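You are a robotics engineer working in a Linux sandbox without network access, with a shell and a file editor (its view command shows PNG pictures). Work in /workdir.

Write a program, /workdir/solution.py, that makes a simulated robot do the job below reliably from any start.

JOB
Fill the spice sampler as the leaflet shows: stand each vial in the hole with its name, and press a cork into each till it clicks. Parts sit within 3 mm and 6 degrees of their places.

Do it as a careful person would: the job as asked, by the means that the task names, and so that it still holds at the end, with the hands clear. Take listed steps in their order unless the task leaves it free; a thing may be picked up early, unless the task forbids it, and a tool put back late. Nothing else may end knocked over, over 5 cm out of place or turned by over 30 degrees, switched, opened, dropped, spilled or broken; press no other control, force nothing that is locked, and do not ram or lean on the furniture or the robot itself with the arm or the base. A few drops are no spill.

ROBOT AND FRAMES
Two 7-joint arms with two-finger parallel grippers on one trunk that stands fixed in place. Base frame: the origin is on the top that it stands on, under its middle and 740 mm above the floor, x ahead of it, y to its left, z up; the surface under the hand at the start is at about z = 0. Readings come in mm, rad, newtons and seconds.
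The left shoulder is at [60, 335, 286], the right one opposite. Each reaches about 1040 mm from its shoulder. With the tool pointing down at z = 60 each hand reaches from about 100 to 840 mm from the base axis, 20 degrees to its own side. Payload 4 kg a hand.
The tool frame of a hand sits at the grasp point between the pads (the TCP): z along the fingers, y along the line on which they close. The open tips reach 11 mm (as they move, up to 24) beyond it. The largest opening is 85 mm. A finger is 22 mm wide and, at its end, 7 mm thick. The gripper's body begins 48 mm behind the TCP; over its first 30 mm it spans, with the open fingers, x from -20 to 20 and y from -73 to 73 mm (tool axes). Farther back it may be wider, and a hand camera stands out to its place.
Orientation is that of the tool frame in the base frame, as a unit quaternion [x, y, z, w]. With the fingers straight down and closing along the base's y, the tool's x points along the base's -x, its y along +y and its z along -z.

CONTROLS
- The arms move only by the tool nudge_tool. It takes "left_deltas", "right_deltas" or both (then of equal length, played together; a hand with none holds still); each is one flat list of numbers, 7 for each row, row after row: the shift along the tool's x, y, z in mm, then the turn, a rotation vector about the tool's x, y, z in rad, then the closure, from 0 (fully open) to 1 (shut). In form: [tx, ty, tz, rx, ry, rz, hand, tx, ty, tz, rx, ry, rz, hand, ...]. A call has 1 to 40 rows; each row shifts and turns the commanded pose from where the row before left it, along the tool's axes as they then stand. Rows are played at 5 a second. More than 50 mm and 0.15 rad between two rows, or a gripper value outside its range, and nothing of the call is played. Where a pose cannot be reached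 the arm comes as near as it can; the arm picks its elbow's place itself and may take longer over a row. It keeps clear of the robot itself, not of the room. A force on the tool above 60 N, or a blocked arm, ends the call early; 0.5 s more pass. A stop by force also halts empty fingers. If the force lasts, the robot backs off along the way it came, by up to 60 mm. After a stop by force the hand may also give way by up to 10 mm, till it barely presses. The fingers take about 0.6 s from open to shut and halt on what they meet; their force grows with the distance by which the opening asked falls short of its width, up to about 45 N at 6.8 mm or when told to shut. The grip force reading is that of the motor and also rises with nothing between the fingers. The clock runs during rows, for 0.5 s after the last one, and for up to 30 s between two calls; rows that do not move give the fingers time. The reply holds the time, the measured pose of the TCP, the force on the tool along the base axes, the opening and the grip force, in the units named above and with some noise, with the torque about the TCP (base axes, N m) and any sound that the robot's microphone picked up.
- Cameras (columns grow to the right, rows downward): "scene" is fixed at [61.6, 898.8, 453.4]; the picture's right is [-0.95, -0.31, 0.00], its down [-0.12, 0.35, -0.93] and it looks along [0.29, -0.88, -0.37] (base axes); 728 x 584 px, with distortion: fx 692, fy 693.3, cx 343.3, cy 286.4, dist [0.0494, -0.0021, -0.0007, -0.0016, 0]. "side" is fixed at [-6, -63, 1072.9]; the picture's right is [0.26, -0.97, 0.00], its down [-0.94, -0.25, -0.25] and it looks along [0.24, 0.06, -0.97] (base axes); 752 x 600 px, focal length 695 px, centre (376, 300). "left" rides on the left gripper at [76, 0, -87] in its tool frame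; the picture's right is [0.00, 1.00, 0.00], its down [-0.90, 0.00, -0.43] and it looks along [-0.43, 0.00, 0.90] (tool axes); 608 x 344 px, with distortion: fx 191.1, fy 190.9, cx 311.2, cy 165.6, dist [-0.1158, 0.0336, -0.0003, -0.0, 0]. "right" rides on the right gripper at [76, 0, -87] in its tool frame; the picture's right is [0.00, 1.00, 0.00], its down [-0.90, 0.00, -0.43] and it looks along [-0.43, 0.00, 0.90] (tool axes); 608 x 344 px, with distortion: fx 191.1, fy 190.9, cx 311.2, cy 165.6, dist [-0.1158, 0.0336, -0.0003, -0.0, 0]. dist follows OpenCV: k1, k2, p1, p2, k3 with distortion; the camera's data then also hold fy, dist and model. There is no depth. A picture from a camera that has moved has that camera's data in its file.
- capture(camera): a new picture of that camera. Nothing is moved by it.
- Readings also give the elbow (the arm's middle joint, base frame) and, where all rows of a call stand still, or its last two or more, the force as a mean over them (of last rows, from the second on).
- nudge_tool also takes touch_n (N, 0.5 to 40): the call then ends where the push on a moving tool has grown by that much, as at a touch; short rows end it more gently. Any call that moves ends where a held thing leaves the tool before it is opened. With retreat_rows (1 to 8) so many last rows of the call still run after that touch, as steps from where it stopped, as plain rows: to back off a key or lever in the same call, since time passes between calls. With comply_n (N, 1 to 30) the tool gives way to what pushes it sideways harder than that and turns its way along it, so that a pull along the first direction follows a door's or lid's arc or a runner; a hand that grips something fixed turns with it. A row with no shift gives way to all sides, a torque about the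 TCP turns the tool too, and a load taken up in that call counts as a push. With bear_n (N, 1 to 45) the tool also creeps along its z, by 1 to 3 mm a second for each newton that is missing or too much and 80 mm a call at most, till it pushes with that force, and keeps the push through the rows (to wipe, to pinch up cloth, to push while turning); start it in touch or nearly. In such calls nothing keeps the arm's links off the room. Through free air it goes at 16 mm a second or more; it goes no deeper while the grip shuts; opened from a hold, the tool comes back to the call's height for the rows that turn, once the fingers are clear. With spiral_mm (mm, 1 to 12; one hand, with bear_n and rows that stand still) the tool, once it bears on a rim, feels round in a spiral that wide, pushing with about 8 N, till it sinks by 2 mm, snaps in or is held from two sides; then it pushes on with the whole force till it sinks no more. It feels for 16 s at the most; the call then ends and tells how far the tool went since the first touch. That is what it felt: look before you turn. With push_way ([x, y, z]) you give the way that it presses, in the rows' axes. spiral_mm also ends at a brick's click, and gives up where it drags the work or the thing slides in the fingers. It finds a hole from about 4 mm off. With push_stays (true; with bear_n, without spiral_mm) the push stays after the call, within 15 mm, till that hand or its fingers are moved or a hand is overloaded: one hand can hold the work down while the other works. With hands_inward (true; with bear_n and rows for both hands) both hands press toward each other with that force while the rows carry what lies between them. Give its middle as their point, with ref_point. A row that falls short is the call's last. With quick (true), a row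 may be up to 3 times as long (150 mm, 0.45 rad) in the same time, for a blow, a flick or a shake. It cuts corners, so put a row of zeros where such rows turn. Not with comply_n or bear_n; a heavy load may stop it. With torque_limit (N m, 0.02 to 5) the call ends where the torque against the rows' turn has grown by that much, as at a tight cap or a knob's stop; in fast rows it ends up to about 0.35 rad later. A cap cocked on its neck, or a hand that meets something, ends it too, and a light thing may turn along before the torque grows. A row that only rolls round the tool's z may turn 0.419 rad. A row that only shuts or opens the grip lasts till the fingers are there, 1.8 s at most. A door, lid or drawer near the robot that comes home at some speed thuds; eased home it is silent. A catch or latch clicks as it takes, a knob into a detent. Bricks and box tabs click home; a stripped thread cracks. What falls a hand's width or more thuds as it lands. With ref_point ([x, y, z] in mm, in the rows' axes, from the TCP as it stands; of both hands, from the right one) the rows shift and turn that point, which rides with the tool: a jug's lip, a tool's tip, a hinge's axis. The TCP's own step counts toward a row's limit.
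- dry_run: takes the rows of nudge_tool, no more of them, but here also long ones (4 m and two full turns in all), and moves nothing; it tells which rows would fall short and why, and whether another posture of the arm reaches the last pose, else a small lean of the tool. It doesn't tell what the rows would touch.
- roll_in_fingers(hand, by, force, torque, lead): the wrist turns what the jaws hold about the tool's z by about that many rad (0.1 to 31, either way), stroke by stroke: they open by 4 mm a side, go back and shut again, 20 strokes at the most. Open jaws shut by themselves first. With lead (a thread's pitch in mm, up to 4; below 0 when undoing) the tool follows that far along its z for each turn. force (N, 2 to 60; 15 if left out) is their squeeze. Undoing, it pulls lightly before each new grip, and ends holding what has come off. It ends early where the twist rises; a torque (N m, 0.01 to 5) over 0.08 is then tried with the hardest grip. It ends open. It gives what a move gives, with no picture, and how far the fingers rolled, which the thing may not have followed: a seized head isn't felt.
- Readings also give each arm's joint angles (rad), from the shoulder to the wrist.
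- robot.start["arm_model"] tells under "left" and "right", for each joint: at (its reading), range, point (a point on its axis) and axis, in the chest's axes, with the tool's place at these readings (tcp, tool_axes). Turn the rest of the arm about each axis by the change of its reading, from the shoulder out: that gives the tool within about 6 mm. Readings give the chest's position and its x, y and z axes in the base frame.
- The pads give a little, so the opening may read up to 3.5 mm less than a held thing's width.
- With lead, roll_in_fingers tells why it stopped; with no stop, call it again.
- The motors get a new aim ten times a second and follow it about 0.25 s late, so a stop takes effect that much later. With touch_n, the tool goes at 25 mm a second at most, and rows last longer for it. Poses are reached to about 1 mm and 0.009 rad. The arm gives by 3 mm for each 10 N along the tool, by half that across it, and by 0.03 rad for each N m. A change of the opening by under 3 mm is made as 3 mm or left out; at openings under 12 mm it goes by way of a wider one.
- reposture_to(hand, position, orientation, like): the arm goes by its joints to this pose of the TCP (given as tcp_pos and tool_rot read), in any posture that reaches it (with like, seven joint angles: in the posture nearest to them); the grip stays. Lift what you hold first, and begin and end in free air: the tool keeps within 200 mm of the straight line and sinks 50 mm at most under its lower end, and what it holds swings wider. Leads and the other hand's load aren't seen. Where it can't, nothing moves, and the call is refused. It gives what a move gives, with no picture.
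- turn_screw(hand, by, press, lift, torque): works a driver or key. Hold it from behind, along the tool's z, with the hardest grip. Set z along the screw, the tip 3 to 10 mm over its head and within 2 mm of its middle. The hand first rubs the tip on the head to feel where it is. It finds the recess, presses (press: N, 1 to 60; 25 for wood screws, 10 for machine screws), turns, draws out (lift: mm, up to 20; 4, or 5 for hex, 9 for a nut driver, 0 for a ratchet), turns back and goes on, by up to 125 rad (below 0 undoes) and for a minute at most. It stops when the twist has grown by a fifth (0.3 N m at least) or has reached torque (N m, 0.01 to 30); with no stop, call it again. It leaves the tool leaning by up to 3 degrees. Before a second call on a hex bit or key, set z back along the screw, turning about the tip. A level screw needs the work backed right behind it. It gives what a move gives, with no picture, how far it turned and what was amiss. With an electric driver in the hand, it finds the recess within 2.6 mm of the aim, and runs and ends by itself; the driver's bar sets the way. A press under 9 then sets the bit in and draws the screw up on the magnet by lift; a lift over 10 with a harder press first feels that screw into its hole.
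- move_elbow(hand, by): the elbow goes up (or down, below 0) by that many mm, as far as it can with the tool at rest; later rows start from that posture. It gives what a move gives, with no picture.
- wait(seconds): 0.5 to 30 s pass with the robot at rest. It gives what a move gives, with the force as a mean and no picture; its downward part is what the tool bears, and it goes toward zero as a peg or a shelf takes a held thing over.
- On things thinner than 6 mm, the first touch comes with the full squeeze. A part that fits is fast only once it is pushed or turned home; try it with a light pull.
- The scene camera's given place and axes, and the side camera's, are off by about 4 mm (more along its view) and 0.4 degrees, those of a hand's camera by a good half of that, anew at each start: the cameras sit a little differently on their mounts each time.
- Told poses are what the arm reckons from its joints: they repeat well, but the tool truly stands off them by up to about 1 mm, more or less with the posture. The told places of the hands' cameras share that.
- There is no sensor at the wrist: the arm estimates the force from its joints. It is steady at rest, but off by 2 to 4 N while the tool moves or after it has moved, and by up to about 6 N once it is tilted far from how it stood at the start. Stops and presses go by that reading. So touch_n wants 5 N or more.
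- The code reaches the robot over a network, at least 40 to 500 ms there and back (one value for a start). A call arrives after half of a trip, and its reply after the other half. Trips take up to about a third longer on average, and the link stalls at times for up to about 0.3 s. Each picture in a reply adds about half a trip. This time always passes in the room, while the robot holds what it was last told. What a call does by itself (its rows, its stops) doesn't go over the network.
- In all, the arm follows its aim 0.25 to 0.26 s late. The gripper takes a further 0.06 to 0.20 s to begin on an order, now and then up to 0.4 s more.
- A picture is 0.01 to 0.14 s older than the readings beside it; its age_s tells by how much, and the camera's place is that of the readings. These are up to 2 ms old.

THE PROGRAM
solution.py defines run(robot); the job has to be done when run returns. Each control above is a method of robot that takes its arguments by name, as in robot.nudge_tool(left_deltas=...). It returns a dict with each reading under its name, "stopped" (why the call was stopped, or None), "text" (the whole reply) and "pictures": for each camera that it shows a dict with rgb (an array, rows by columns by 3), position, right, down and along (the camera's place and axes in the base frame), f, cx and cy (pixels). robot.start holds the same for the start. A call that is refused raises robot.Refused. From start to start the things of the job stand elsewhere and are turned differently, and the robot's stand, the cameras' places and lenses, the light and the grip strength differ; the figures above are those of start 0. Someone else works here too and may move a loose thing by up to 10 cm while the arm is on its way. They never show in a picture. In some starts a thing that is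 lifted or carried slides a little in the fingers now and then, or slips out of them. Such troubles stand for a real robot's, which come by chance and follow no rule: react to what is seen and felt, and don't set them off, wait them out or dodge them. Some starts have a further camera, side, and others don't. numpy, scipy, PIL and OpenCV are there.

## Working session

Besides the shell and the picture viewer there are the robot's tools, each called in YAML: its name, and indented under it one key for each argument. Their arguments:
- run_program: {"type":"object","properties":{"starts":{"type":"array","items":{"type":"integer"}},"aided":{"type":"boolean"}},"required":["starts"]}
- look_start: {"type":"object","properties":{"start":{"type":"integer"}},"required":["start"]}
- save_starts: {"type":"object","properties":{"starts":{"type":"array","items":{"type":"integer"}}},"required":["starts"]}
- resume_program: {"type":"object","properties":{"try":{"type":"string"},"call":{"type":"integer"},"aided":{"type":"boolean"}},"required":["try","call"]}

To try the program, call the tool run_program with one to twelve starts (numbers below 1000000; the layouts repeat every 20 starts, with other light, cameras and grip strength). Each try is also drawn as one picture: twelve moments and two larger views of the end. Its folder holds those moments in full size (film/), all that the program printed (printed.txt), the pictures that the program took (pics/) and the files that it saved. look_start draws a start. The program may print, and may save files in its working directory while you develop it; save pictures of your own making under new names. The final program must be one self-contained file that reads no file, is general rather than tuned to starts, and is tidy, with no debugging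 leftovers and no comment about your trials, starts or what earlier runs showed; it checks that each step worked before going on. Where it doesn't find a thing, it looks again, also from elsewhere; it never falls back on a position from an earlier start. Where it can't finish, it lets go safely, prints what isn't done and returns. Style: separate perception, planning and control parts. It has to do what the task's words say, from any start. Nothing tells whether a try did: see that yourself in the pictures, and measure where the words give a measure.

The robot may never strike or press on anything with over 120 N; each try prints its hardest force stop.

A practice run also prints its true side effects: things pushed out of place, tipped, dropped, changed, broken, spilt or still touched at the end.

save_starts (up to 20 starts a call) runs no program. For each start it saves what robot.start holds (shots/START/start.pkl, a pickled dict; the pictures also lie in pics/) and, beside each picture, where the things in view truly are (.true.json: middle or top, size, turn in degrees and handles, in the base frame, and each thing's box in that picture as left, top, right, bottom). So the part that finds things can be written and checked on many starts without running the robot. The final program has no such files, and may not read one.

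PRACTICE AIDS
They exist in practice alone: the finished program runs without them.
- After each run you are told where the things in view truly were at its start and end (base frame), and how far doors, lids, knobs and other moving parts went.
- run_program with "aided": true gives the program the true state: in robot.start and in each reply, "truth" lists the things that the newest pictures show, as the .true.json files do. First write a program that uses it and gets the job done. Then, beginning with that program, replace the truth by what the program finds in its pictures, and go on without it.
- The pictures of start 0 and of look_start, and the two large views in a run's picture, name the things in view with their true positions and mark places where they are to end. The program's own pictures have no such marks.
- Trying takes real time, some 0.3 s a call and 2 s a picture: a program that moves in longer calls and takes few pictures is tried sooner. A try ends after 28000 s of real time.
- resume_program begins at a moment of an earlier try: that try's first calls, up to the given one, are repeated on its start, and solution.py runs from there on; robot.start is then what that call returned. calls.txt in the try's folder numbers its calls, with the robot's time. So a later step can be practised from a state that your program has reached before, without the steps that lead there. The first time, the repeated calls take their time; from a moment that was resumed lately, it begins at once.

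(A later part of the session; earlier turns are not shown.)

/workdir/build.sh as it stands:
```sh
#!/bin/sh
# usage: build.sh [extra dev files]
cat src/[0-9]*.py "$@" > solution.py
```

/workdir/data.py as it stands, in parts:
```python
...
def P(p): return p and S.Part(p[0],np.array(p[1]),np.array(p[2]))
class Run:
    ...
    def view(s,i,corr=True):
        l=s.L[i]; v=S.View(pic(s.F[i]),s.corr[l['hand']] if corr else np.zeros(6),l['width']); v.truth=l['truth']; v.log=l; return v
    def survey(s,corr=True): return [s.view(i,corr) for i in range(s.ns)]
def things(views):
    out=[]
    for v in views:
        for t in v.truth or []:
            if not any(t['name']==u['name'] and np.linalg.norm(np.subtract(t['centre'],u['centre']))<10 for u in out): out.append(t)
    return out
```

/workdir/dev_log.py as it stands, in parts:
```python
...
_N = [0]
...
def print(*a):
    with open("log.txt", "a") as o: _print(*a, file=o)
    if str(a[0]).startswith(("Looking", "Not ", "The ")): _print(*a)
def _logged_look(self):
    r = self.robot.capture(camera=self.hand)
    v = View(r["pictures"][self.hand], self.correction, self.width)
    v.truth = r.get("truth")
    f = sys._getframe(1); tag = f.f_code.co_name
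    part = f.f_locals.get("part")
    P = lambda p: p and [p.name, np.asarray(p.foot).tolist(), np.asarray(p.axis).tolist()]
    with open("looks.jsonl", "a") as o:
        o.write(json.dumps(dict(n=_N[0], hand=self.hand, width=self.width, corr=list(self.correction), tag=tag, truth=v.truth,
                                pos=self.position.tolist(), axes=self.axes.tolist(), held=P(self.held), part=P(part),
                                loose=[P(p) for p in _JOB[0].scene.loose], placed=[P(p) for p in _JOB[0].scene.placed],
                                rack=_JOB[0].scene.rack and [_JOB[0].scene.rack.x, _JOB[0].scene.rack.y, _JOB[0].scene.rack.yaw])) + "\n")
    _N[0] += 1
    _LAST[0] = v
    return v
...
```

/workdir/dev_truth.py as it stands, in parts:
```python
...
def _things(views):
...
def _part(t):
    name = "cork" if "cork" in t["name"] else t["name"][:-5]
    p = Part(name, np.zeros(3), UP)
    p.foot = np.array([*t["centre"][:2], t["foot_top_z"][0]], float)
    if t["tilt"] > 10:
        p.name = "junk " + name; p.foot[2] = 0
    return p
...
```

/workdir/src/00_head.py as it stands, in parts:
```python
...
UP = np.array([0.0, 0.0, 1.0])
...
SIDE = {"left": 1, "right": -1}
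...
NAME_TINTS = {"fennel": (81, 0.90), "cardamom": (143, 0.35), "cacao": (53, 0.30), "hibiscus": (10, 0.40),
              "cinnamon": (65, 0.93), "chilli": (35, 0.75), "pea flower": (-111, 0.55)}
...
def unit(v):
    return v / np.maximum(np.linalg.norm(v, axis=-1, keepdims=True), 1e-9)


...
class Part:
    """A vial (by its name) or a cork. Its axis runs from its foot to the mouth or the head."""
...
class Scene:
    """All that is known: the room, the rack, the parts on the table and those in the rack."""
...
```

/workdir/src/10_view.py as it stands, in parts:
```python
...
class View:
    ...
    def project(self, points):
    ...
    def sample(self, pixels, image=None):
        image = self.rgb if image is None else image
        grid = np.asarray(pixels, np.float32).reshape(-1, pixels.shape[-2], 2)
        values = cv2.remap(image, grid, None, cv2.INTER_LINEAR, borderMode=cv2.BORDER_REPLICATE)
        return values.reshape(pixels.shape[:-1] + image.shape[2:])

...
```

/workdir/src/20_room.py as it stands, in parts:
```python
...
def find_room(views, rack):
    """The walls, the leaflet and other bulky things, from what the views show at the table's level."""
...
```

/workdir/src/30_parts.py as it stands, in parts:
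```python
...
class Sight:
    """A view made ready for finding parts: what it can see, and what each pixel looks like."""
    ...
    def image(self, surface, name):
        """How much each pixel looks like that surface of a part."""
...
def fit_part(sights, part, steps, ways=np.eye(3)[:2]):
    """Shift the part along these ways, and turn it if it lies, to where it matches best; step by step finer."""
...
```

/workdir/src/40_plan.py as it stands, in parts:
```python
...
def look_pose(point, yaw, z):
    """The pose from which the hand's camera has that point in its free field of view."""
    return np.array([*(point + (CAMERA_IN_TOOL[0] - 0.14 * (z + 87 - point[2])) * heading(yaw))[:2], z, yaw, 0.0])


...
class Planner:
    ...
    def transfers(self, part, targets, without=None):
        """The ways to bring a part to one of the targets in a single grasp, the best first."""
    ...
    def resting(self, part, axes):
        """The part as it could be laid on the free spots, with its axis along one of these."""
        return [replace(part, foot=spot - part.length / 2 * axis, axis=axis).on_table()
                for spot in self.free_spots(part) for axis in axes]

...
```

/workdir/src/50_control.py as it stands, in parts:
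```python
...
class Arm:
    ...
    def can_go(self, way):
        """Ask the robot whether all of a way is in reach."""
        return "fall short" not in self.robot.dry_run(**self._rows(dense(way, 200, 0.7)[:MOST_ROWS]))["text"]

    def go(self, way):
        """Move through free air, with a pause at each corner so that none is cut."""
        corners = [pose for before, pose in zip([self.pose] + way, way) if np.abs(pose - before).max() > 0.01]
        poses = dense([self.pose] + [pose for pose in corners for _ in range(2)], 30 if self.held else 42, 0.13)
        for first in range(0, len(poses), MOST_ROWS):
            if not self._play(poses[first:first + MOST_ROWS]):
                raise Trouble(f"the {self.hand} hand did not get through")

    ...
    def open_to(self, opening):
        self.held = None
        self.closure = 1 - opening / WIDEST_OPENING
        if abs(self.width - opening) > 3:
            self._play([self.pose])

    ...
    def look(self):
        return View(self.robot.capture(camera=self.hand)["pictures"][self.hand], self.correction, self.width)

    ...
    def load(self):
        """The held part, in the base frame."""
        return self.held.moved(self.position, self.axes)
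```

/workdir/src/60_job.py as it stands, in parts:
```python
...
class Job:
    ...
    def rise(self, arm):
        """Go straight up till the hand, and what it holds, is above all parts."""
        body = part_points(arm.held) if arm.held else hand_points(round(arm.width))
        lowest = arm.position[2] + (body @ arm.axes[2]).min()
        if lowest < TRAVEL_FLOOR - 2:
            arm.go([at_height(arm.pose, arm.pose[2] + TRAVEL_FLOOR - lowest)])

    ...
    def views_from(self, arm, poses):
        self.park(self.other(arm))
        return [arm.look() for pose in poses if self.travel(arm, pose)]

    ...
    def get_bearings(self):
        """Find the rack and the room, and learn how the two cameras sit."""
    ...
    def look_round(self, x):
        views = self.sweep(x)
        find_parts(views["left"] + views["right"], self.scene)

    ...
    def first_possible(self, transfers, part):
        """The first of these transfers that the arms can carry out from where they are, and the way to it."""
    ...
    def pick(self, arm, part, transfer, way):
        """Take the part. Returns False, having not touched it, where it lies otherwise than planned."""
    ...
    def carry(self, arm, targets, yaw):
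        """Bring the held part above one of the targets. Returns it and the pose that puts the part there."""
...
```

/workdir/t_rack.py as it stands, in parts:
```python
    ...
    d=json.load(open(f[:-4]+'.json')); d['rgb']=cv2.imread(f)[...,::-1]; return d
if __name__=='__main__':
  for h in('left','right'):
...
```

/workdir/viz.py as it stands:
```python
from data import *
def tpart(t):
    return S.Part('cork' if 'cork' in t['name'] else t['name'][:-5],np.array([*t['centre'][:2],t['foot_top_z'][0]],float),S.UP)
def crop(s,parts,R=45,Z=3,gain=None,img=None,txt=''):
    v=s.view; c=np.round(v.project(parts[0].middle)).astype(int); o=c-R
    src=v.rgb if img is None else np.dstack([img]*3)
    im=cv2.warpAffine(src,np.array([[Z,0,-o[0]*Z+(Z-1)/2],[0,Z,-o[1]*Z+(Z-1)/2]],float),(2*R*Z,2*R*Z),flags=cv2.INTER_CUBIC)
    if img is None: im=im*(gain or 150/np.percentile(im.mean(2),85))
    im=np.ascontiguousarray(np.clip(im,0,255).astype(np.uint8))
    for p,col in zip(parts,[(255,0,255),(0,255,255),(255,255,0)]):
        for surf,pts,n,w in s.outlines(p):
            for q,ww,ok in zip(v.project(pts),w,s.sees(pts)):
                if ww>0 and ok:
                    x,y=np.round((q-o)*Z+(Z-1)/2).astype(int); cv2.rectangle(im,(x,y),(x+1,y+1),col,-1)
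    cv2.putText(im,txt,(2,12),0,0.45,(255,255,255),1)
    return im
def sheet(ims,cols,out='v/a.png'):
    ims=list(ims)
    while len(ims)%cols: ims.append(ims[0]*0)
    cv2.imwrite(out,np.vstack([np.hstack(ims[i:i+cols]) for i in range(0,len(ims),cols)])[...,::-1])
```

View /workdir/v/a.png

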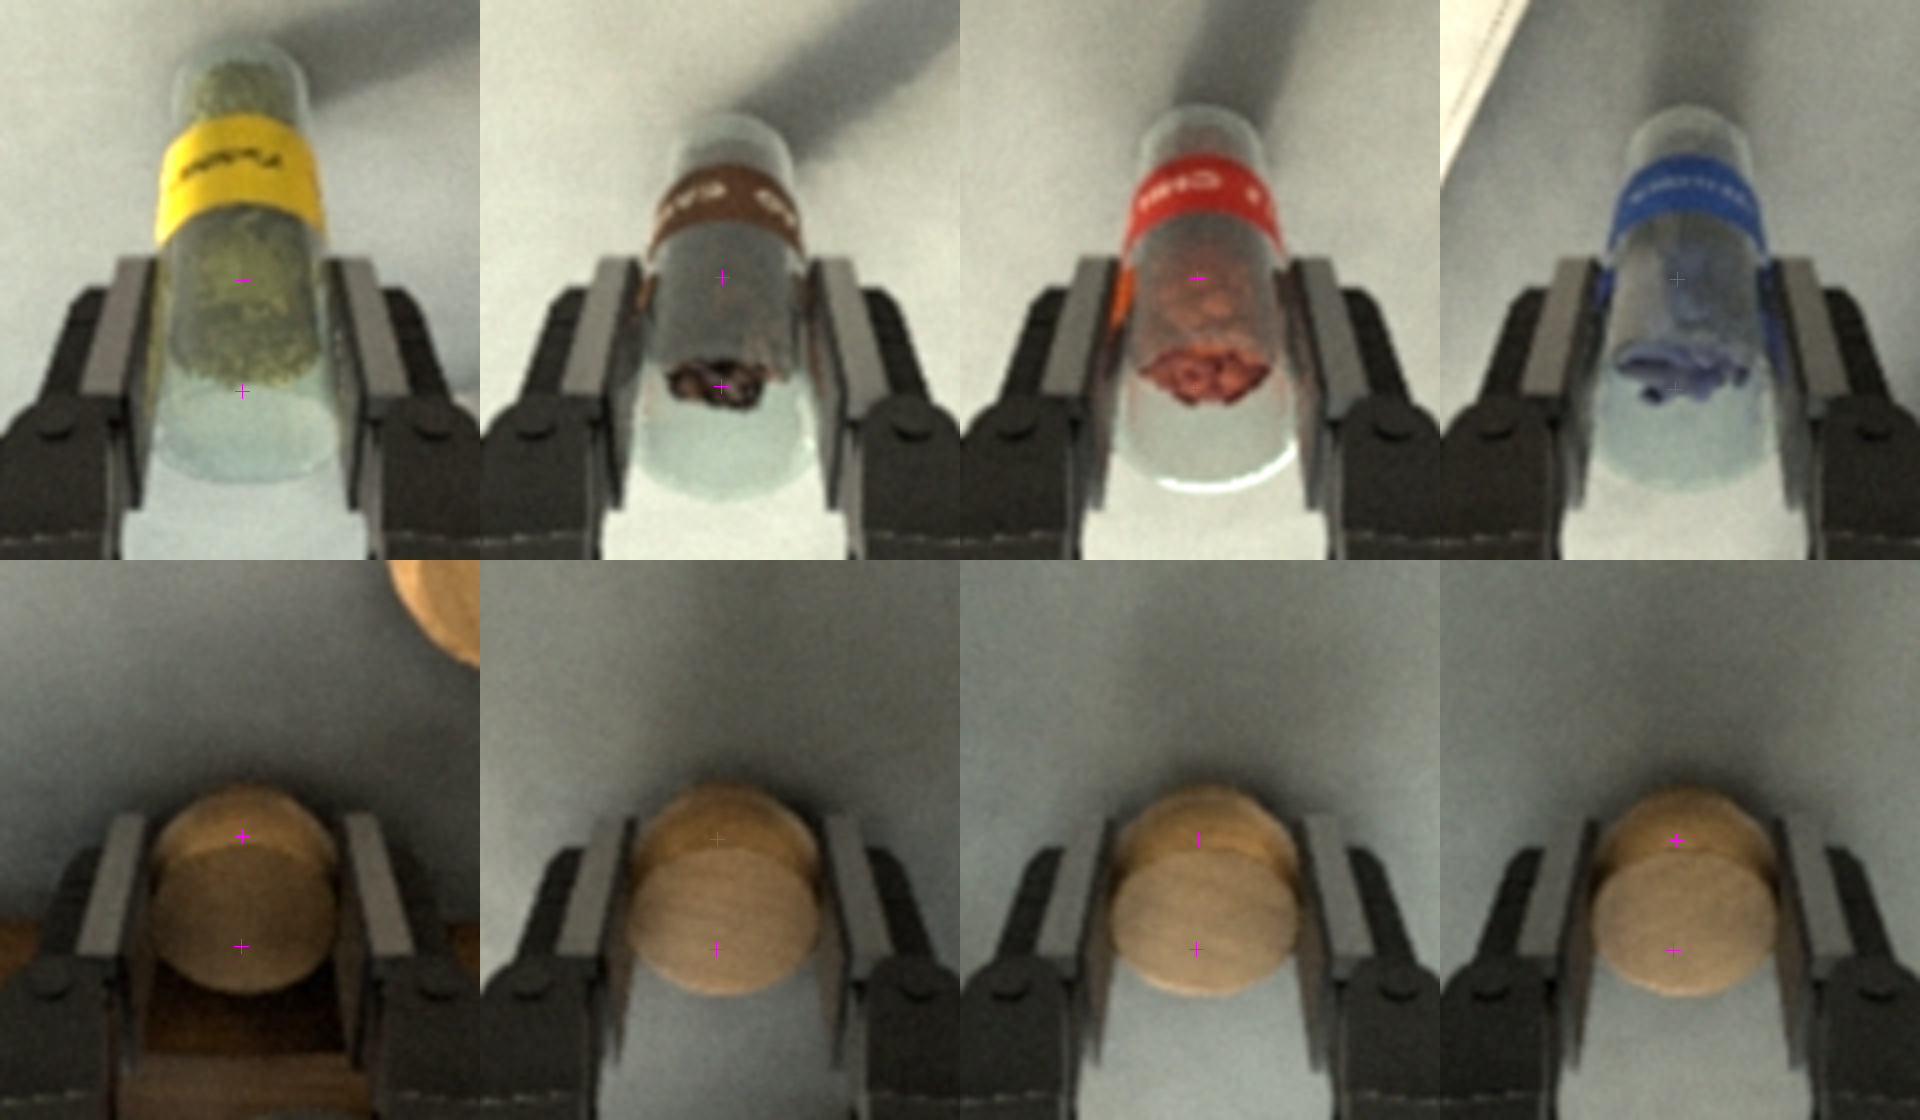

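```bash
cd /workdir; sed -n 60,80p runs/008_start11/calls.txt | cut -c1-260; cat runs/008_start11/pics/009_right.json; cat exlib.py | head -60
```

```text
60 92.3 s nudge_tool
61 92.8 s capture
62 94.5 s nudge_tool
63 94.8 s capture
64 97.1 s nudge_tool
65 97.6 s dry_run
66 100.8 s nudge_tool
67 105.0 s nudge_tool
68 105.4 s capture
69 106.9 s nudge_tool
70 111.5 s nudge_tool
71 112.8 s nudge_tool
72 114.3 s nudge_tool
73 114.9 s dry_run
74 118.6 s nudge_tool
75 120.1 s nudge_tool
76 120.5 s dry_run
77 123.0 s nudge_tool
78 123.4 s capture
79 127.1 s nudge_tool
80 127.5 s capture
{"position": [310.3, -294.1, 308.7], "right": [1.0, 0.001, 0.0008], "down": [0.0006, -0.9029, 0.4298], "along": [0.0011, -0.4298, -0.9029], "f": 191.1, "cx": 311.2, "cy": 165.6, "fy": 190.9, "dist": [-0.1158, 0.0336, -0.0003, -0.0, 0], "model": "radial", "age_s": 0.054}import numpy as np, pickle, time
from scipy.spatial.transform import Rotation as Rot
np.set_printoptions(precision=2,suppress=True,linewidth=160)
def down(yaw=0.0, pitch=0.0):
    return Rot.from_euler('z',yaw).as_matrix()@np.diag([-1.,1,-1])@Rot.from_euler('y',pitch).as_matrix()
class R:
    def __init__(s,robot):
        s.r=robot; s.last=robot.start; s.g={'left':0.,'right':0.}; s.n=0
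    def pose(s,h): return np.array(s.last[h+'_tcp_pos']),Rot.from_quat(s.last[h+'_tool_rot']).as_matrix()
    def rows(s,h,way,g=None,step=45,rstep=0.14):
        p,Rm=s.pose(h); out=[]
        if g is not None: s.g[h]=g
        for q,Q in way:
            q=np.array(q,float); Q=Rm if Q is None else Q
            rv=Rot.from_matrix(Rm.T@Q).as_rotvec()
            n=max(1,int(np.ceil(max(np.linalg.norm(q-p)/step,np.linalg.norm(rv)/rstep))))
            d=(q-p)/n
            for i in range(n):
                out.append([*(Rm.T@d),*(rv/n),s.g[h]]); Rm=Rm@Rot.from_rotvec(rv/n).as_matrix()
            p=q
        return out
    def play(s,h,rows,**k):
        for i in range(0,len(rows),40):
            t=time.time()
            s.last=s.r.nudge_tool(**{h+'_deltas':[float(x) for r in rows[i:i+40] for x in r]},**k)
            s.show(h,time.time()-t)
        return s.last
    def show(s,h,t=0):
        L=s.last
        print(f"t={L['time_s']} real {t:.1f} {h} pos {L[h+'_tcp_pos']} rot {L[h+'_tool_rot']} F {L[h+'_contact_force']} T {L[h+'_wrist_torque']} w {L[h+'_width']} g {L[h+'_grip_force']} q {L[h+'_joint angles']} stop {L['stopped']} pics {list(L.get('pictures',{}))}")
        extra=[l for l in L['text'].split('\n') if not l.startswith(("left joints","right joints",'left_','right_','chest','time_s'))]
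        if extra: print('     |',extra)
    def go(s,h,p,Q=None,g=None,step=45,**k): return s.play(h,s.rows(h,[(p,Q)],g,step),**k)
    def grip(s,h,g):
        s.g[h]=g; return s.play(h,[[0,0,0,0,0,0,g]])
    def cap(s,c):
        t=time.time(); r=s.r.capture(camera=c); print('cap',c,list(r['pictures']),'real %.1f'%(time.time()-t)); return r
```

```bash
cd /workdir; export OMP_NUM_THREADS=1; python3 - <<'E'
s=open('dev_log.py').read()
s=s.replace('''pos=self.position.tolist(), axes''','''cpos=r.get(self.hand+"_tcp_pos"), crot=r.get(self.hand+"_tool_rot"), pos=self.position.tolist(), axes''')
open('dev_log.py','w').write(s)
E
cat > dev_drop.py <<'E'


def find_parts(views, scene):
    scene.loose = []
    for t in _things(views):
        if "vial" in t["name"]:
            p = _part(t)
            if t["tilt"] > 10:
                p = Part("junk", np.array([*t["centre"][:2], 0.0]), UP); print("JUNK", t)
            scene.loose.append(p)
def run(robot):
    job = Job(robot); job.get_bearings(); rng = np.random.default_rng(int(abs(robot.start["left_tcp_pos"][0] * 10)))
    names = ["cork"] * 6 + list(rng.permutation(list(NAME_TINTS))[:4])
    todo = [p for p in job.scene.loose if p.is_cork][:6] + [p for p in job.scene.loose if p.name in names[6:]]
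    for k, part in enumerate(todo):
        try:
            stops = job.planner.resting(part, [UP])[:3]
            found = job.first_possible(job.planner.transfers(part, stops), part)
            if not found: continue
            transfer, way = found; arm = job.arms[transfer.hand]
            if not job.pick(arm, part, transfer, way): continue
            target, pose = job.carry(arm, [transfer.target], transfer.release[3])
            p = arm.pose.copy(); p[4] = np.radians(rng.choice([0, 25, 40, 55])); p[2] -= rng.uniform(0, 50)
            if arm.can_go([p]): arm.go([p])
            arm.open_to(85); job.rise(arm)
            v = arm.look()
            job.scene.loose.append(Part("junk", target.foot, UP))
        except (Trouble, robot.Refused) as e:
            print("Looking again:", e)
            for arm in job.arms.values(): arm.open_to(85); job.rise(arm)
    for arm in job.arms.values(): arm.open_to(85)
    print("SWEEP", _N[0])
    job.look_round(310)
    print("CLOSE", _N[0])
    for p in job.scene.loose:
        if p.name == "junk":
            arm = job.arms["left" if p.foot[1] > 0 else "right"]
            try: job.views_from(arm, [look_pose(p.foot, y, 125.0) for y in SIDE[arm.hand] * np.array([1.0, 2.6, 4.2])])
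            except (Trouble, robot.Refused) as e: print("Looking again:", e)
E
sh build.sh dev_log.py dev_truth.py dev_drop.py; python3 -c "import solution"
```

```text
(no output)
```

run_program:
  starts: [10,12,13,15,17,19]
  aided: true

```text
start 10: the program ran to its end; ended at 383 s after 303 calls; force stops 0; side effects: none; picture: runs/009_start10/film.png
truly, at the start (base frame, mm): fennel vial middle [425.0, 267.0, 44.0], turned 133.0 degrees; cardamom vial middle [394.0, -129.0, 44.0], turned 52.0 degrees; cacao vial middle [491.0, 327.0, 44.0], turned 26.0 degrees; hibiscus vial middle [496.0, 116.0, 44.0], turned 61.0 degrees; cinnamon vial middle [353.0, 395.0, 44.0], turned 143.0 degrees; chilli vial middle [485.0, -33.0, 44.0], turned -10.0 degrees; pea flower vial middle [263.0, 46.0, 44.0], turned 79.0 degrees; vial cork middle [432.0, -252.0, 13.0], turned -23.0 degrees; vial cork middle [394.0, -414.0, 13.0], turned -126.0 degrees; vial cork middle [483.0, -127.0, 13.0], turned -174.0 degrees; vial cork middle [126.0, -161.0, 13.0], turned -128.0 degrees; vial cork middle [480.0, -419.0, 13.0], turned -131.0 degrees; vial cork middle [207.0, 60.0, 13.0], turned 168.0 degrees; vial cork middle [189.0, -222.0, 13.0], turned -21.0 degrees; leaflet middle [644.0, -21.0, 133.0], turned -92.0 degrees
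truly, at the end (base frame, mm): fennel vial middle [425.0, 267.0, 44.0], turned 133.0 degrees; cardamom vial middle [487.0, -62.0, 15.0], turned -62.0 degrees; cacao vial middle [491.0, 327.0, 44.0], turned 26.0 degrees; hibiscus vial middle [344.0, 298.0, 15.0], turned 153.0 degrees; cinnamon vial middle [330.0, 451.0, 15.0], turned -159.0 degrees; chilli vial middle [460.0, -131.0, 44.0], turned -21.0 degrees; pea flower vial middle [263.0, 46.0, 44.0], turned 79.0 degrees; vial cork middle [478.0, -198.0, 15.0], turned -28.0 degrees; vial cork middle [361.0, -378.0, 15.0], turned -162.0 degrees; vial cork middle [386.0, -286.0, 15.0], turned -160.0 degrees; vial cork middle [142.0, -79.0, 13.0], turned -21.0 degrees; vial cork middle [412.0, -380.0, 15.0], turned -140.0 degrees; vial cork middle [187.0, 81.0, 13.0], turned 169.0 degrees; vial cork middle [189.0, -222.0, 13.0], turned -21.0 degrees; lemongrass canister middle [682.0, -460.0, 72.0], turned -95.0 degrees; chamomile canister middle [677.0, -570.0, 72.0], turned -78.0 degrees
Looking again: deltas must be a list of 7 to 280 entries
Looking again: deltas must be a list of 7 to 280 entries
Looking again: deltas must be a list of 7 to 280 entries
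Looking again: deltas must be a list of 7 to 280 entries
Looking again: deltas must be a list of 7 to 280 entries
Looking again: deltas must be a list of 7 to 280 entries
Looking again: deltas must be a list of 7 to 280 entries
Looking again: deltas must be a list of 7 to 280 entries
Looking again: the part slipped out of the fingers
Looking again: deltas must be a list of 7 to 280 entries

start 12: the program ran to its end; ended at 351 s after 281 calls; force stops 0; side effects: none; picture: runs/009_start12/film.png
truly, at the start (base frame, mm): fennel vial middle [500.0, 37.0, 44.0], turned 30.0 degrees; cardamom vial middle [323.0, 183.0, 44.0], turned 65.0 degrees; cacao vial middle [234.0, 284.0, 44.0], turned 14.0 degrees; hibiscus vial middle [441.0, -89.0, 44.0], turned -18.0 degrees; cinnamon vial middle [478.0, 106.0, 44.0], turned -166.0 degrees; chilli vial middle [380.0, -10.0, 44.0], turned 23.0 degrees; pea flower vial middle [436.0, 7.0, 44.0], turned 152.0 degrees; vial cork middle [406.0, -151.0, 13.0], turned -179.0 degrees; vial cork middle [489.0, -517.0, 13.0], turned 17.0 degrees; vial cork middle [230.0, -318.0, 13.0], turned 130.0 degrees; vial cork middle [335.0, -493.0, 13.0], turned -130.0 degrees; vial cork middle [481.0, -192.0, 13.0], turned 4.0 degrees; vial cork middle [393.0, -240.0, 13.0], turned -126.0 degrees; vial cork middle [406.0, -416.0, 13.0], turned 132.0 degrees; leaflet middle [638.0, -90.0, 133.0], turned -90.0 degrees; lemongrass canister middle [682.0, -510.0, 72.0], turned -95.0 degrees
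truly, at the end (base frame, mm): fennel vial middle [490.0, 234.0, 44.0], turned 36.0 degrees; cardamom vial middle [323.0, 183.0, 44.0], turned 65.0 degrees; cacao vial middle [234.0, 284.0, 44.0], turned 14.0 degrees; hibiscus vial middle [459.0, -190.0, 44.0], turned -9.0 degrees; cinnamon vial middle [487.0, 174.0, 15.0], turned 174.0 degrees; chilli vial middle [380.0, -10.0, 44.0], turned 23.0 degrees; pea flower vial middle [430.0, 200.0, 44.0], turned 161.0 degrees; vial cork middle [172.0, -118.0, 13.0], turned 114.0 degrees; vial cork middle [311.0, -345.0, 13.0], turned 175.0 degrees; vial cork middle [206.0, -52.0, 15.0], turned 134.0 degrees; vial cork middle [490.0, -372.0, 15.0], turned 65.0 degrees; vial cork middle [478.0, -216.0, 16.0], turned 36.0 degrees; vial cork middle [465.0, -351.0, 15.0], turned -58.0 degrees; vial cork middle [406.0, -416.0, 13.0], turned 132.0 degrees; leaflet middle [638.0, -90.0, 133.0], turned -90.0 degrees; lemongrass canister middle [682.0, -510.0, 72.0], turned -95.0 degrees
Looking again: deltas must be a list of 7 to 280 entries
Looking again: deltas must be a list of 7 to 280 entries
Looking again: deltas must be a list of 7 to 280 entries
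Looking again: deltas must be a list of 7 to 280 entries
Looking again: deltas must be a list of 7 to 280 entries
Looking again: deltas must be a list of 7 to 280 entries
Looking again: deltas must be a list of 7 to 280 entries
Looking again: deltas must be a list of 7 to 280 entries
Looking again: the part slipped out of the fingers
Looking again: deltas must be a list of 7 to 280 entries

start 13: the program ran to its end; ended at 404 s after 298 calls; force stops 0; side effects: vial chilli was dropped, not set down; vial cacao was dropped, not set down; vial cinnamon was dropped, not set down; vial fennel was dropped, not set down; picture: runs/009_start13/film.png
truly, at the start (base frame, mm): fennel vial middle [110.0, 119.0, 44.0], turned -68.0 degrees; cardamom vial middle [413.0, 233.0, 44.0], turned 37.0 degrees; cacao vial middle [377.0, 485.0, 44.0], turned 179.0 degrees; hibiscus vial middle [352.0, 248.0, 44.0], turned 65.0 degrees; cinnamon vial middle [137.0, 30.0, 44.0], turned 166.0 degrees; chilli vial middle [207.0, 395.0, 44.0], turned 83.0 degrees; pea flower vial middle [232.0, 252.0, 44.0], turned 127.0 degrees; vial cork middle [140.0, -58.0, 13.0], turned -176.0 degrees; vial cork middle [360.0, -288.0, 13.0], turned -17.0 degrees; vial cork middle [414.0, -379.0, 13.0], turned -121.0 degrees; vial cork middle [237.0, -344.0, 13.0], turned -120.0 degrees; vial cork middle [386.0, -102.0, 13.0], turned -48.0 degrees; vial cork middle [443.0, 20.0, 13.0], turned -168.0 degrees; vial cork middle [211.0, 123.0, 13.0], turned 97.0 degrees; leaflet middle [592.0, 57.0, 133.0], turned -89.0 degrees; lemongrass canister middle [632.0, -360.0, 72.0], turned -95.0 degrees
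truly, at the end (base frame, mm): fennel vial middle [382.0, 75.0, 15.0], turned 36.0 degrees; cardamom vial middle [413.0, 233.0, 44.0], turned 37.0 degrees; cacao vial middle [423.0, 436.0, 15.0], turned -140.0 degrees; hibiscus vial middle [352.0, 248.0, 44.0], turned 65.0 degrees; cinnamon vial middle [359.0, 13.0, 15.0], turned 30.0 degrees; chilli vial middle [395.0, 362.0, 15.0], turned 49.0 degrees; pea flower vial middle [232.0, 252.0, 44.0], turned 127.0 degrees; vial cork middle [410.0, 117.0, 13.0], turned -178.0 degrees; vial cork middle [317.0, -259.0, 13.0], turned 161.0 degrees; vial cork middle [511.0, -324.0, 13.0], turned -84.0 degrees; vial cork middle [312.0, -381.0, 16.0], turned -72.0 degrees; vial cork middle [425.0, -196.0, 13.0], turned 172.0 degrees; vial cork middle [428.0, 33.0, 13.0], turned -164.0 degrees; vial cork middle [211.0, 123.0, 13.0], turned 97.0 degrees; leaflet middle [592.0, 57.0, 133.0], turned -89.0 degrees; lemongrass canister middle [632.0, -360.0, 72.0], turned -95.0 degrees
Looking again: deltas must be a list of 7 to 280 entries
Looking again: deltas must be a list of 7 to 280 entries
Looking again: deltas must be a list of 7 to 280 entries
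Looking again: deltas must be a list of 7 to 280 entries
Looking again: deltas must be a list of 7 to 280 entries
Looking again: deltas must be a list of 7 to 280 entries
Looking again: deltas must be a list of 7 to 280 entries
Looking again: deltas must be a list of 7 to 280 entries
Looking again: deltas must be a list of 7 to 280 entries
Looking again: deltas must be a list of 7 to 280 entries

start 15: the program ran to its end; ended at 393 s after 283 calls; force stops 0; side effects: vial cacao was dropped, not set down; vial hibiscus was dropped, not set down; vial fennel was dropped, not set down; picture: runs/009_start15/film.png
truly, at the start (base frame, mm): fennel vial middle [263.0, 206.0, 44.0], turned 97.0 degrees; cardamom vial middle [312.0, -101.0, 44.0], turned 23.0 degrees; cacao vial middle [374.0, 155.0, 44.0], turned 28.0 degrees; hibiscus vial middle [152.0, 10.0, 44.0], turned 121.0 degrees; cinnamon vial middle [283.0, -6.0, 44.0], turned 16.0 degrees; chilli vial middle [235.0, 354.0, 44.0], turned 83.0 degrees; pea flower vial middle [378.0, 323.0, 44.0], turned -25.0 degrees; vial cork middle [138.0, -232.0, 13.0], turned -113.0 degrees; vial cork middle [250.0, -430.0, 13.0], turned 62.0 degrees; vial cork middle [311.0, -231.0, 13.0], turned 122.0 degrees; vial cork middle [194.0, -369.0, 13.0], turned 176.0 degrees; vial cork middle [340.0, -466.0, 13.0], turned -91.0 degrees; vial cork middle [318.0, -564.0, 13.0], turned 143.0 degrees; vial cork middle [319.0, -332.0, 13.0], turned -123.0 degrees; leaflet middle [505.0, -132.0, 133.0], turned -86.0 degrees; lemongrass canister middle [582.0, -510.0, 72.0], turned -95.0 degrees
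truly, at the end (base frame, mm): fennel vial middle [235.0, 155.0, 15.0], turned 135.0 degrees; cardamom vial middle [312.0, -101.0, 44.0], turned 23.0 degrees; cacao vial middle [364.0, 99.0, 15.0], turned -3.0 degrees; hibiscus vial middle [312.0, 121.0, 15.0], turned 161.0 degrees; cinnamon vial middle [283.0, -6.0, 44.0], turned 16.0 degrees; chilli vial middle [340.0, 440.0, 44.0], turned 75.0 degrees; pea flower vial middle [378.0, 323.0, 44.0], turned -25.0 degrees; vial cork middle [342.0, 18.0, 13.0], turned 96.0 degrees; vial cork middle [338.0, -366.0, 16.0], turned 2.0 degrees; vial cork middle [346.0, -197.0, 13.0], turned -118.0 degrees; vial cork middle [218.0, -400.0, 13.0], turned 178.0 degrees; vial cork middle [350.0, -483.0, 13.0], turned 109.0 degrees; vial cork middle [345.0, -253.0, 13.0], turned 140.0 degrees; vial cork middle [319.0, -332.0, 13.0], turned -123.0 degrees; lemongrass canister middle [582.0, -510.0, 72.0], turned -95.0 degrees; chamomile canister middle [577.0, -620.0, 72.0], turned -78.0 degrees
Looking again: deltas must be a list of 7 to 280 entries
Looking again: deltas must be a list of 7 to 280 entries
Looking again: deltas must be a list of 7 to 280 entries
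Looking again: deltas must be a list of 7 to 280 entries
Looking again: deltas must be a list of 7 to 280 entries
Looking again: deltas must be a list of 7 to 280 entries
Looking again: deltas must be a list of 7 to 280 entries
Looking again: deltas must be a list of 7 to 280 entries
Looking again: deltas must be a list of 7 to 280 entries
Looking again: deltas must be a list of 7 to 280 entries

start 17: the program ran to its end; ended at 408 s after 291 calls; force stops 0; side effects: vial cardamom was dropped, not set down; vial pea was dropped, not set down; vial cacao was dropped, not set down; vial chilli was dropped, not set down; picture: runs/009_start17/film.png
truly, at the start (base frame, mm): fennel vial middle [445.0, -95.0, 44.0], turned -1.0 degrees; cardamom vial middle [415.0, -169.0, 44.0], turned 124.0 degrees; cacao vial middle [112.0, -2.0, 44.0], turned 110.0 degrees; hibiscus vial middle [552.0, 255.0, 44.0], turned 62.0 degrees; cinnamon vial middle [342.0, 265.0, 44.0], turned 18.0 degrees; chilli vial middle [128.0, 103.0, 44.0], turned -37.0 degrees; pea flower vial middle [443.0, 171.0, 44.0], turned -51.0 degrees; vial cork middle [331.0, -352.0, 13.0], turned 152.0 degrees; vial cork middle [493.0, -273.0, 13.0], turned -113.0 degrees; vial cork middle [213.0, -179.0, 13.0], turned -76.0 degrees; vial cork middle [536.0, -442.0, 13.0], turned 19.0 degrees; vial cork middle [389.0, 4.0, 13.0], turned -162.0 degrees; vial cork middle [429.0, -334.0, 13.0], turned -13.0 degrees; vial cork middle [418.0, -235.0, 13.0], turned -34.0 degrees; lemongrass canister middle [682.0, -460.0, 72.0], turned -95.0 degrees; leaflet middle [642.0, -20.0, 133.0], turned -90.0 degrees
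truly, at the end (base frame, mm): fennel vial middle [445.0, -95.0, 44.0], turned -1.0 degrees; cardamom vial middle [470.0, -279.0, 15.0], turned 169.0 degrees; cacao vial middle [220.0, 78.0, 44.0], turned 94.0 degrees; hibiscus vial middle [552.0, 255.0, 44.0], turned 62.0 degrees; cinnamon vial middle [342.0, 265.0, 44.0], turned 18.0 degrees; chilli vial middle [190.0, 51.0, 44.0], turned -45.0 degrees; pea flower vial middle [500.0, 262.0, 15.0], turned 148.0 degrees; vial cork middle [313.0, -382.0, 16.0], turned -122.0 degrees; vial cork middle [339.0, -339.0, 15.0], turned -143.0 degrees; vial cork middle [213.0, -65.0, 15.0], turned -76.0 degrees; vial cork middle [339.0, -401.0, 13.0], turned 33.0 degrees; vial cork middle [457.0, 347.0, 13.0], turned -164.0 degrees; vial cork middle [427.0, -384.0, 13.0], turned -60.0 degrees; vial cork middle [418.0, -235.0, 13.0], turned -34.0 degrees; lemongrass canister middle [682.0, -460.0, 72.0], turned -95.0 degrees; chamomile canister middle [677.0, -570.0, 72.0], turned -78.0 degrees
Looking again: deltas must be a list of 7 to 280 entries
Looking again: deltas must be a list of 7 to 280 entries
Looking again: deltas must be a list of 7 to 280 entries
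Looking again: deltas must be a list of 7 to 280 entries
Looking again: deltas must be a list of 7 to 280 entries
Looking again: deltas must be a list of 7 to 280 entries
Looking again: deltas must be a list of 7 to 280 entries
Looking again: deltas must be a list of 7 to 280 entries
Looking again: deltas must be a list of 7 to 280 entries
Looking again: deltas must be a list of 7 to 280 entries

start 19: the program ran to its end; ended at 343 s after 268 calls; force stops 0; side effects: vial cacao was dropped, not set down; vial chilli was dropped, not set down; vial pea was dropped, not set down; vial fennel was dropped, not set down; picture: runs/009_start19/film.png
truly, at the start (base frame, mm): fennel vial middle [135.0, 210.0, 44.0], turned 24.0 degrees; cardamom vial middle [433.0, 77.0, 44.0], turned -154.0 degrees; cacao vial middle [341.0, 321.0, 44.0], turned -14.0 degrees; hibiscus vial middle [342.0, 256.0, 44.0], turned -57.0 degrees; cinnamon vial middle [297.0, 411.0, 44.0], turned 13.0 degrees; chilli vial middle [488.0, 452.0, 44.0], turned -179.0 degrees; pea flower vial middle [219.0, 467.0, 44.0], turned 63.0 degrees; vial cork middle [135.0, -218.0, 13.0], turned 57.0 degrees; vial cork middle [98.0, -133.0, 13.0], turned -106.0 degrees; vial cork middle [267.0, -241.0, 13.0], turned -23.0 degrees; vial cork middle [344.0, 49.0, 13.0], turned 54.0 degrees; vial cork middle [202.0, -30.0, 13.0], turned -7.0 degrees; vial cork middle [382.0, -165.0, 13.0], turned 133.0 degrees; vial cork middle [426.0, -263.0, 13.0], turned -54.0 degrees; leaflet middle [589.0, 46.0, 133.0], turned -92.0 degrees; lemongrass canister middle [632.0, -360.0, 72.0], turned -95.0 degrees
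truly, at the end (base frame, mm): fennel vial middle [400.0, 170.0, 44.0], turned 23.0 degrees; cardamom vial middle [433.0, 77.0, 44.0], turned -154.0 degrees; cacao vial middle [404.0, 426.0, 15.0], turned 27.0 degrees; hibiscus vial middle [342.0, 256.0, 44.0], turned -57.0 degrees; cinnamon vial middle [301.0, 407.0, 44.0], turned 20.0 degrees; chilli vial middle [489.0, 441.0, 44.0], turned -168.0 degrees; pea flower vial middle [145.0, 381.0, 15.0], turned -151.0 degrees; vial cork middle [423.0, -20.0, 13.0], turned -123.0 degrees; vial cork middle [374.0, -86.0, 15.0], turned -79.0 degrees; vial cork middle [347.0, -223.0, 15.0], turned 145.0 degrees; vial cork middle [366.0, -41.0, 13.0], turned 58.0 degrees; vial cork middle [598.0, -519.0, 16.0], turned -16.0 degrees; vial cork middle [397.0, -192.0, 16.0], turned 172.0 degrees; vial cork middle [426.0, -263.0, 13.0], turned -54.0 degrees; leaflet middle [589.0, 46.0, 133.0], turned -92.0 degrees; lemongrass canister middle [632.0, -360.0, 72.0], turned -95.0 degrees
Looking again: deltas must be a list of 7 to 280 entries
Looking again: deltas must be a list of 7 to 280 entries
Looking again: deltas must be a list of 7 to 280 entries
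Looking again: the cork is not where it was
Looking again: deltas must be a list of 7 to 280 entries
Looking again: deltas must be a list of 7 to 280 entries
Looking again: deltas must be a list of 7 to 280 entries
Looking again: deltas must be a list of 7 to 280 entries
Looking again: deltas must be a list of 7 to 280 entries
Looking again: deltas must be a list of 7 to 280 entries
```

```bash
cd /workdir; export OMP_NUM_THREADS=1; python3 - <<'E'
from viz import *
from scipy.spatial.transform import Rotation as R
for d in ('10','13'):
  r=Run('runs/009_start'+d)
  for h in S.HANDS:
    A=[];B=[];D=[]
    for i,l in enumerate(r.L):
        if l['hand']!=h: continue
        j=json.load(open(r.F[i][:-4]+'.json')); C=np.array([j['right'],j['down'],j['along']])
        ax=R.from_quat(l['crot']).as_matrix()
        A.append(np.r_[(np.array(j['position'])-l['cpos'])@ax,1000*(C@ax)[0,[0,2]],1000*(C@ax)[1,2]]); ax=np.array(l['axes'])
        B.append(np.r_[(np.array(j['position'])-l['pos'])@ax,1000*(C@ax)[0,[0,2]],1000*(C@ax)[1,2]]); D.append(np.subtract(l['cpos'],l['pos']))
    print(h,np.mean(A,0),np.std(A,0),'| move',np.std(B,0),'diff',np.std(D,0),np.abs(D).max(0))
  print([ (t['name'][:5],t['centre'],t['tilt']) for t in things([r.view(i) for i in range(len(r.L)-20,len(r.L))]) if t['tilt']>3])
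E
grep -h "SWEEP\|CLOSE" runs/009*/log.txt | tr '\n' ' '
```

```text
SWEEP 45 CLOSE 54 SWEEP 45 CLOSE 54 SWEEP 45 CLOSE 54 SWEEP 45 CLOSE 54 SWEEP 45 CLOSE 54 SWEEP 44 CLOSE 53 Traceback (most recent call last):
  File "<stdin>", line 10, in <module>
  File "scipy/spatial/transform/_rotation.pyx", line 1012, in scipy.spatial.transform._rotation.Rotation.from_quat
  File "scipy/spatial/transform/_rotation.pyx", line 850, in scipy.spatial.transform._rotation.Rotation.__init__
ValueError: Expected `quat` to have shape (4,) or (N, 4), got ().
```

```bash
cd /workdir; export OMP_NUM_THREADS=1; python3 - <<'E'
from viz import *
r=Run('runs/008_start11')
for i,l in enumerate(r.L):
    if l['hand']!='left' or i<15: continue
    j=json.load(open(r.F[i][:-4]+'.json')); C=np.array([j['right'],j['down'],j['along']]); ax=np.array(l['axes'])
    print(i,'%-16s'%l['tag'],np.round(l['pos'],1),(np.array(j['position'])-l['pos'])@ax,1000*(C@ax)[0,[0,2]],(1000*(C@ax)[1,2]).round(1))
E
```

```text
15 check_place      [222.8 429.8 148.2] [ 75.55   0.35 -85.33] [-1.22  2.62] -430.4
16 check_place      [223.2 429.4  81.4] [ 74.92  -0.36 -85.36] [-0.37 -0.12] -430.2
17 pick             [223.1 429.7  81.6] [ 75.15  -0.33 -84.61] [0.42 0.09] -432.4
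18 lower_into_rack  [335.7 202.5 127.1] [ 75.33  -0.03 -85.67] [-0.04  0.15] -430.8
23 check_place      [383.9 529.6 145.8] [ 74.65   0.17 -85.34] [-0.39  0.03] -430.0
24 check_place      [384.1 529.6  80.5] [ 74.79  -0.08 -85.54] [-0.36 -0.67] -430.0
25 pick             [384.2 529.7  80.8] [ 74.89   0.1  -85.37] [-0.37  1.55] -431.8
26 lower_into_rack  [335.5 105.9 127.7] [ 75.19   0.86 -85.63] [1.59 0.4 ] -430.0
35 check_place      [445.9 384.6 145.9] [ 74.79   0.49 -85.59] [-0.07 -0.86] -429.8
36 check_place      [446.  384.3  81.8] [ 74.65   0.63 -85.09] [ 1.21 -1.16] -430.1
37 pick             [446.  384.4  81.9] [ 75.02   0.49 -85.06] [ 1.21 -1.83] -431.6
38 lower_into_rack  [333.7 -37.4 128.1] [ 75.07   0.44 -85.45] [-0.09 -2.37] -429.5
39 check_place      [483.8 134.2 146.1] [ 75.38   1.68 -85.3 ] [-0.99  0.87] -430.8
40 check_place      [482.9 133.2  80.9] [ 75.78   0.65 -85.36] [ 0.74 -1.07] -431.7
41 pick             [483.1 133.   81. ] [ 75.42   0.68 -85.46] [ 0.88 -0.97] -431.5
42 lower_into_rack  [333.7 -84.6 126.9] [ 75.1    1.13 -84.86] [-0.43  0.26] -430.5
43 check_place      [382.5  69.2 146.2] [ 74.42   0.5  -85.76] [-1.2  -0.41] -430.2
44 check_place      [382.9  69.6  31.5] [ 74.79  -0.15 -85.4 ] [ 0.41 -0.7 ] -432.5
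45 pick             [383.1  69.6  32. ] [ 74.68  -0.15 -85.11] [ 0.5 -0.6] -432.2
46 lower_into_rack  [334.8 202.7 140. ] [ 75.04   0.57 -85.41] [-0.01 -1.84] -430.7
47 check_place      [440.9  34.5 145. ] [ 74.64   0.52 -85.58] [ 0.49 -1.17] -429.8
48 check_place      [439.8  35.6  29.7] [ 75.2    0.38 -85.78] [ 0.41 -1.77] -429.8
49 pick             [440.3  35.4  30.6] [ 74.94   0.45 -85.04] [ 0.49 -2.34] -430.9
50 lower_into_rack  [333.7 156.1 139.1] [ 74.96   0.58 -85.25] [-0.59 -1.33] -430.3
51 check_place      [ 266.8 -193.5  146.5] [ 74.84   0.54 -85.37] [ 1.43 -2.5 ] -430.6
52 check_place      [ 266.9 -193.6   30.5] [ 75.26   0.21 -85.57] [ 1.02 -3.  ] -430.9
53 pick             [ 267.1 -193.6   31. ] [ 75.21   0.43 -85.47] [-0.71 -3.1 ] -430.5
54 lower_into_rack  [335.  106.8 138.8] [ 75.31   0.93 -85.37] [-0.1 -1.2] -430.9
59 check_place      [ 173.3 -184.5  147. ] [ 74.92   0.6  -85.43] [-0.67 -1.7 ] -429.5
60 check_place      [ 173.2 -183.9   31.9] [ 75.31   0.98 -85.22] [-0.3  -1.37] -432.1
61 pick             [ 173.3 -183.9   32.4] [ 75.31   0.98 -85.02] [-0.17 -1.27] -431.8
62 lower_into_rack  [334.9   9.4 140.4] [ 75.04   0.83 -85.3 ] [ 0.57 -1.6 ] -430.9
```

```bash
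cd /workdir; for d in runs/00[78]_*; do echo -n "$(grep -c 'press<lower_into' $d/log.txt) "; done; echo; grep -h -B3 -A1 'press<lower_into' runs/008_start11/log.txt runs/008_start2/log.txt | cut -c1-250 | head -30; grep -h HELD runs/00[78]_*/log.txt | awk '{gsub(/[\[\]]/," "); n=NF; x=$(n-4);y=$(n-3);z=$(n-2); if (x*x+y*y>3 || z*z>3 || $n>1) print}'
```

```text
  0 0 0 0 0 0 0 0 1 0 0 1 
HELD cacao true-believed  -0.3 -0.  -3.8  tilt 0
HELD hibiscus true-believed  -0.5 -0.8 -0.9  tilt 2
HELD chilli true-believed  -0.4  1.8 -0.   tilt 1
HELD cork true-believed  -0.3  0.  -1.8  tilt 0
HELD cork true-believed  -0.4  2.8 -0.5  tilt 0
HELD pea flower true-believed  -0.1 -0.6 -2.9  tilt 0grep: runs/007_start0/log.txt: No such file or directory
grep: runs/007_start8/log.txt: No such file or directory
```

```bash
cd /workdir; export OMP_NUM_THREADS=1; cat > t_dims.py <<'E'
from viz import *
import glob
data=[]
for d in sorted(glob.glob('runs/00[78]_*')):
    r=Run(d); vs=r.survey(); sc=S.Scene(S.find_room(vs,r.rack),r.rack)
    for i,l in enumerate(r.L):
        if l['tag']!='check_place': continue
        v=r.view(i); p=P(l['part']); T=[tpart(t) for t in v.truth if 'vial' in t['name']]
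        T=[t for t in T if t.name==p.name and np.linalg.norm(t.foot-p.foot)<6]
        if not T: continue
        s=S.Sight(v,sc); t=T[0]
        e=v.position-t.foot; u=S.unit(e*(1,1,0)); w=np.cross(S.UP,u)
        z=np.arange(-10,100,.25)
        if t.is_cork:
            img=s.image('cork','cork')
            rr=np.arange(8,24,.1)
            far=s.view.sample(v.project(t.foot+25*S.UP-rr[:,None]*u),img)
            near=s.view.sample(v.project(t.foot+13*S.UP+rr[:,None]*u),img)
            near0=s.view.sample(v.project(t.foot+0*S.UP+rr[:,None]*u),img)
            def edge(p,x):
                g=np.convolve(-np.gradient(p),np.ones(9)/9,'same'); g[:5]=g[-5:]=0; return x[g.argmax()]
            wid=[(edge(s.view.sample(v.project(t.foot+h*S.UP+rr[:,None]*w),img),rr)+edge(s.view.sample(v.project(t.foot+h*S.UP-rr[:,None]*w),img),rr))/2 for h in (22,)]
            data.append(('cork',np.hypot(*e[:2])/(e[2]-20),edge(far,rr),edge(near,rr),edge(near0,rr),*wid))
        else:
            img=s.image('band',t.name)
            p=np.mean([s.view.sample(v.project(t.foot+15*(np.cos(a)*u+np.sin(a)*w)+z[:,None]*S.UP),img) for a in np.linspace(-.5,.5,7)],0)
            g=np.convolve(np.gradient(p),np.ones(9)/9,'same')
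            lo=z[(z>15)&(z<36)][g[(z>15)&(z<36)].argmax()]; hi=z[(z>44)&(z<64)][g[(z>44)&(z<64)].argmin()]
            data.append(('vial',(np.hypot(*e[:2])-15)/(e[2]-40),lo,hi))
for k in('vial','cork'):
    a=np.array([x[1:] for x in data if x[0]==k])
    for lo,hi in((0,.3),(.3,.4),(.4,.6),(.6,.9),(.9,1.3),(1.3,9)):
        b=a[(a[:,0]>lo)&(a[:,0]<=hi)]
        if len(b): print(k,lo,hi,len(b),np.median(b,0),b.std(0))
E
python3 t_dims.py
```

```text
vial 0 0.3 19 [ 0.23 29.5  53.25] [0.05 4.38 3.72]
vial 0.3 0.4 67 [ 0.31 30.5  52.75] [0.01 3.01 3.27]
vial 0.4 0.6 88 [ 0.48 29.75 53.75] [0.01 1.77 1.64]
vial 0.6 0.9 18 [ 0.78 29.5  54.62] [0.05 1.29 1.13]
vial 0.9 1.3 3 [ 1.28 31.   55.25] [0.01 0.82 0.54]
vial 1.3 9 3 [ 1.35 28.5  53.75] [0.04 0.89 0.82]
cork 0 0.3 5 [ 0.21 15.4  16.5  14.9  16.5 ] [0.01 1.02 0.94 1.01 0.51]
cork 0.3 0.4 80 [ 0.35 15.1  14.85 11.3  16.45] [0.01 1.11 1.59 1.77 0.47]
cork 0.4 0.6 14 [ 0.5  14.85 16.15 11.   16.  ] [0.04 1.12 1.29 1.63 0.33]
cork 0.6 0.9 77 [ 0.77 14.5  18.3  11.2  15.8 ] [0.02 1.15 1.34 1.23 0.17]
cork 0.9 1.3 5 [ 1.27 15.3  21.2   9.1  15.55] [0.13 1.1  1.04 0.46 0.14]
cork 1.3 9 8 [ 1.34 13.2  23.4  11.85 15.67] [2.13 2.1  0.38 1.11 0.3 ]
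```

```bash
cd /workdir; export OMP_NUM_THREADS=1; sed -i 's/^BAND_SPAN = .*/BAND_SPAN = (29.8, 54.2)/' src/00_head.py; sh build.sh; cat > t_fit.py <<'E'
from viz import *
import sys,glob,time
cases=[]
for d in sorted(glob.glob('runs/00[78]_*')):
    r=Run(d); vs=r.survey(); sc=S.Scene(S.find_room(vs,r.rack),r.rack)
    for i,l in enumerate(r.L):
        if l['tag'] not in('check_place','pick'): continue
        v=r.view(i); p=P(l['part']); T=[tpart(t) for t in v.truth if 'vial' in t['name']]
        T=[t for t in T if t.name==p.name and np.linalg.norm(t.foot-p.foot)<6]
        if T: cases.append((d,i,l,S.Sight(v,sc),T[0]))
def ev(cork):
    res={}; rng=np.random.default_rng(0)
    for d,i,l,s,t in cases:
        if t.is_cork!=cork: continue
        f=S.fit_part([s],S.replace(t,foot=t.foot+np.r_[rng.normal(0,1,2),0]),(2,1,.5,.25,.125))
        A=np.array(l['axes']); e=f.foot-t.foot; pitch=np.degrees(np.arctan2(A[2,0],-A[2,2]))
        res.setdefault(('pick' if l['tag']=='pick' else 'hover' if l['pos'][2]>120 else 'low',bool(pitch<-20)),[]).append([e@S.unit(A[:,0]*(1,1,0)),e@A[:,1],f.score])
    print('  '.join('%s%s %s±%s'%(k[0],'*'*k[1],np.mean(res[k],0)[[0,2]],np.std(res[k],0)[0].round(2)) for k in sorted(res)))
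if __name__=='__main__':
  for pc in (((16,13,25),(11.8,0,13)),((15.8,14,23.5),(11.3,0,13)),((15.7,14.5,23.5),(11,0.5,13)),((15.6,14,24),(11,0.5,13)),((15.8,15,23),(11,0.5,13))):
    S.CORK_PIECES=tuple(('cork',r,(a,b)) for r,a,b in pc); print(pc); ev(True)
  for pc in (((15,29.8,54.2),(11.8,4,71)),((15,29.8,54.2),(11.8,4,69)),((15,29.8,54.2),(11.8,4,73)),((15,29.8,54.2),(12.3,6,71)),((15,29.8,54.2),(11.3,6,71)),((15.2,29.5,54),(11.8,4,71))):
    S.VIAL_PIECES=tuple((n,r,(a,b)) for n,(r,a,b) in zip(('band','spice'),pc)); print(pc); ev(False)
E
time python3 t_fit.py
```

```text
bash:  3131 Killed                     python3 t_fit.py

real	1m59.318s
user	0m14.103s
sys	0m38.408s
```

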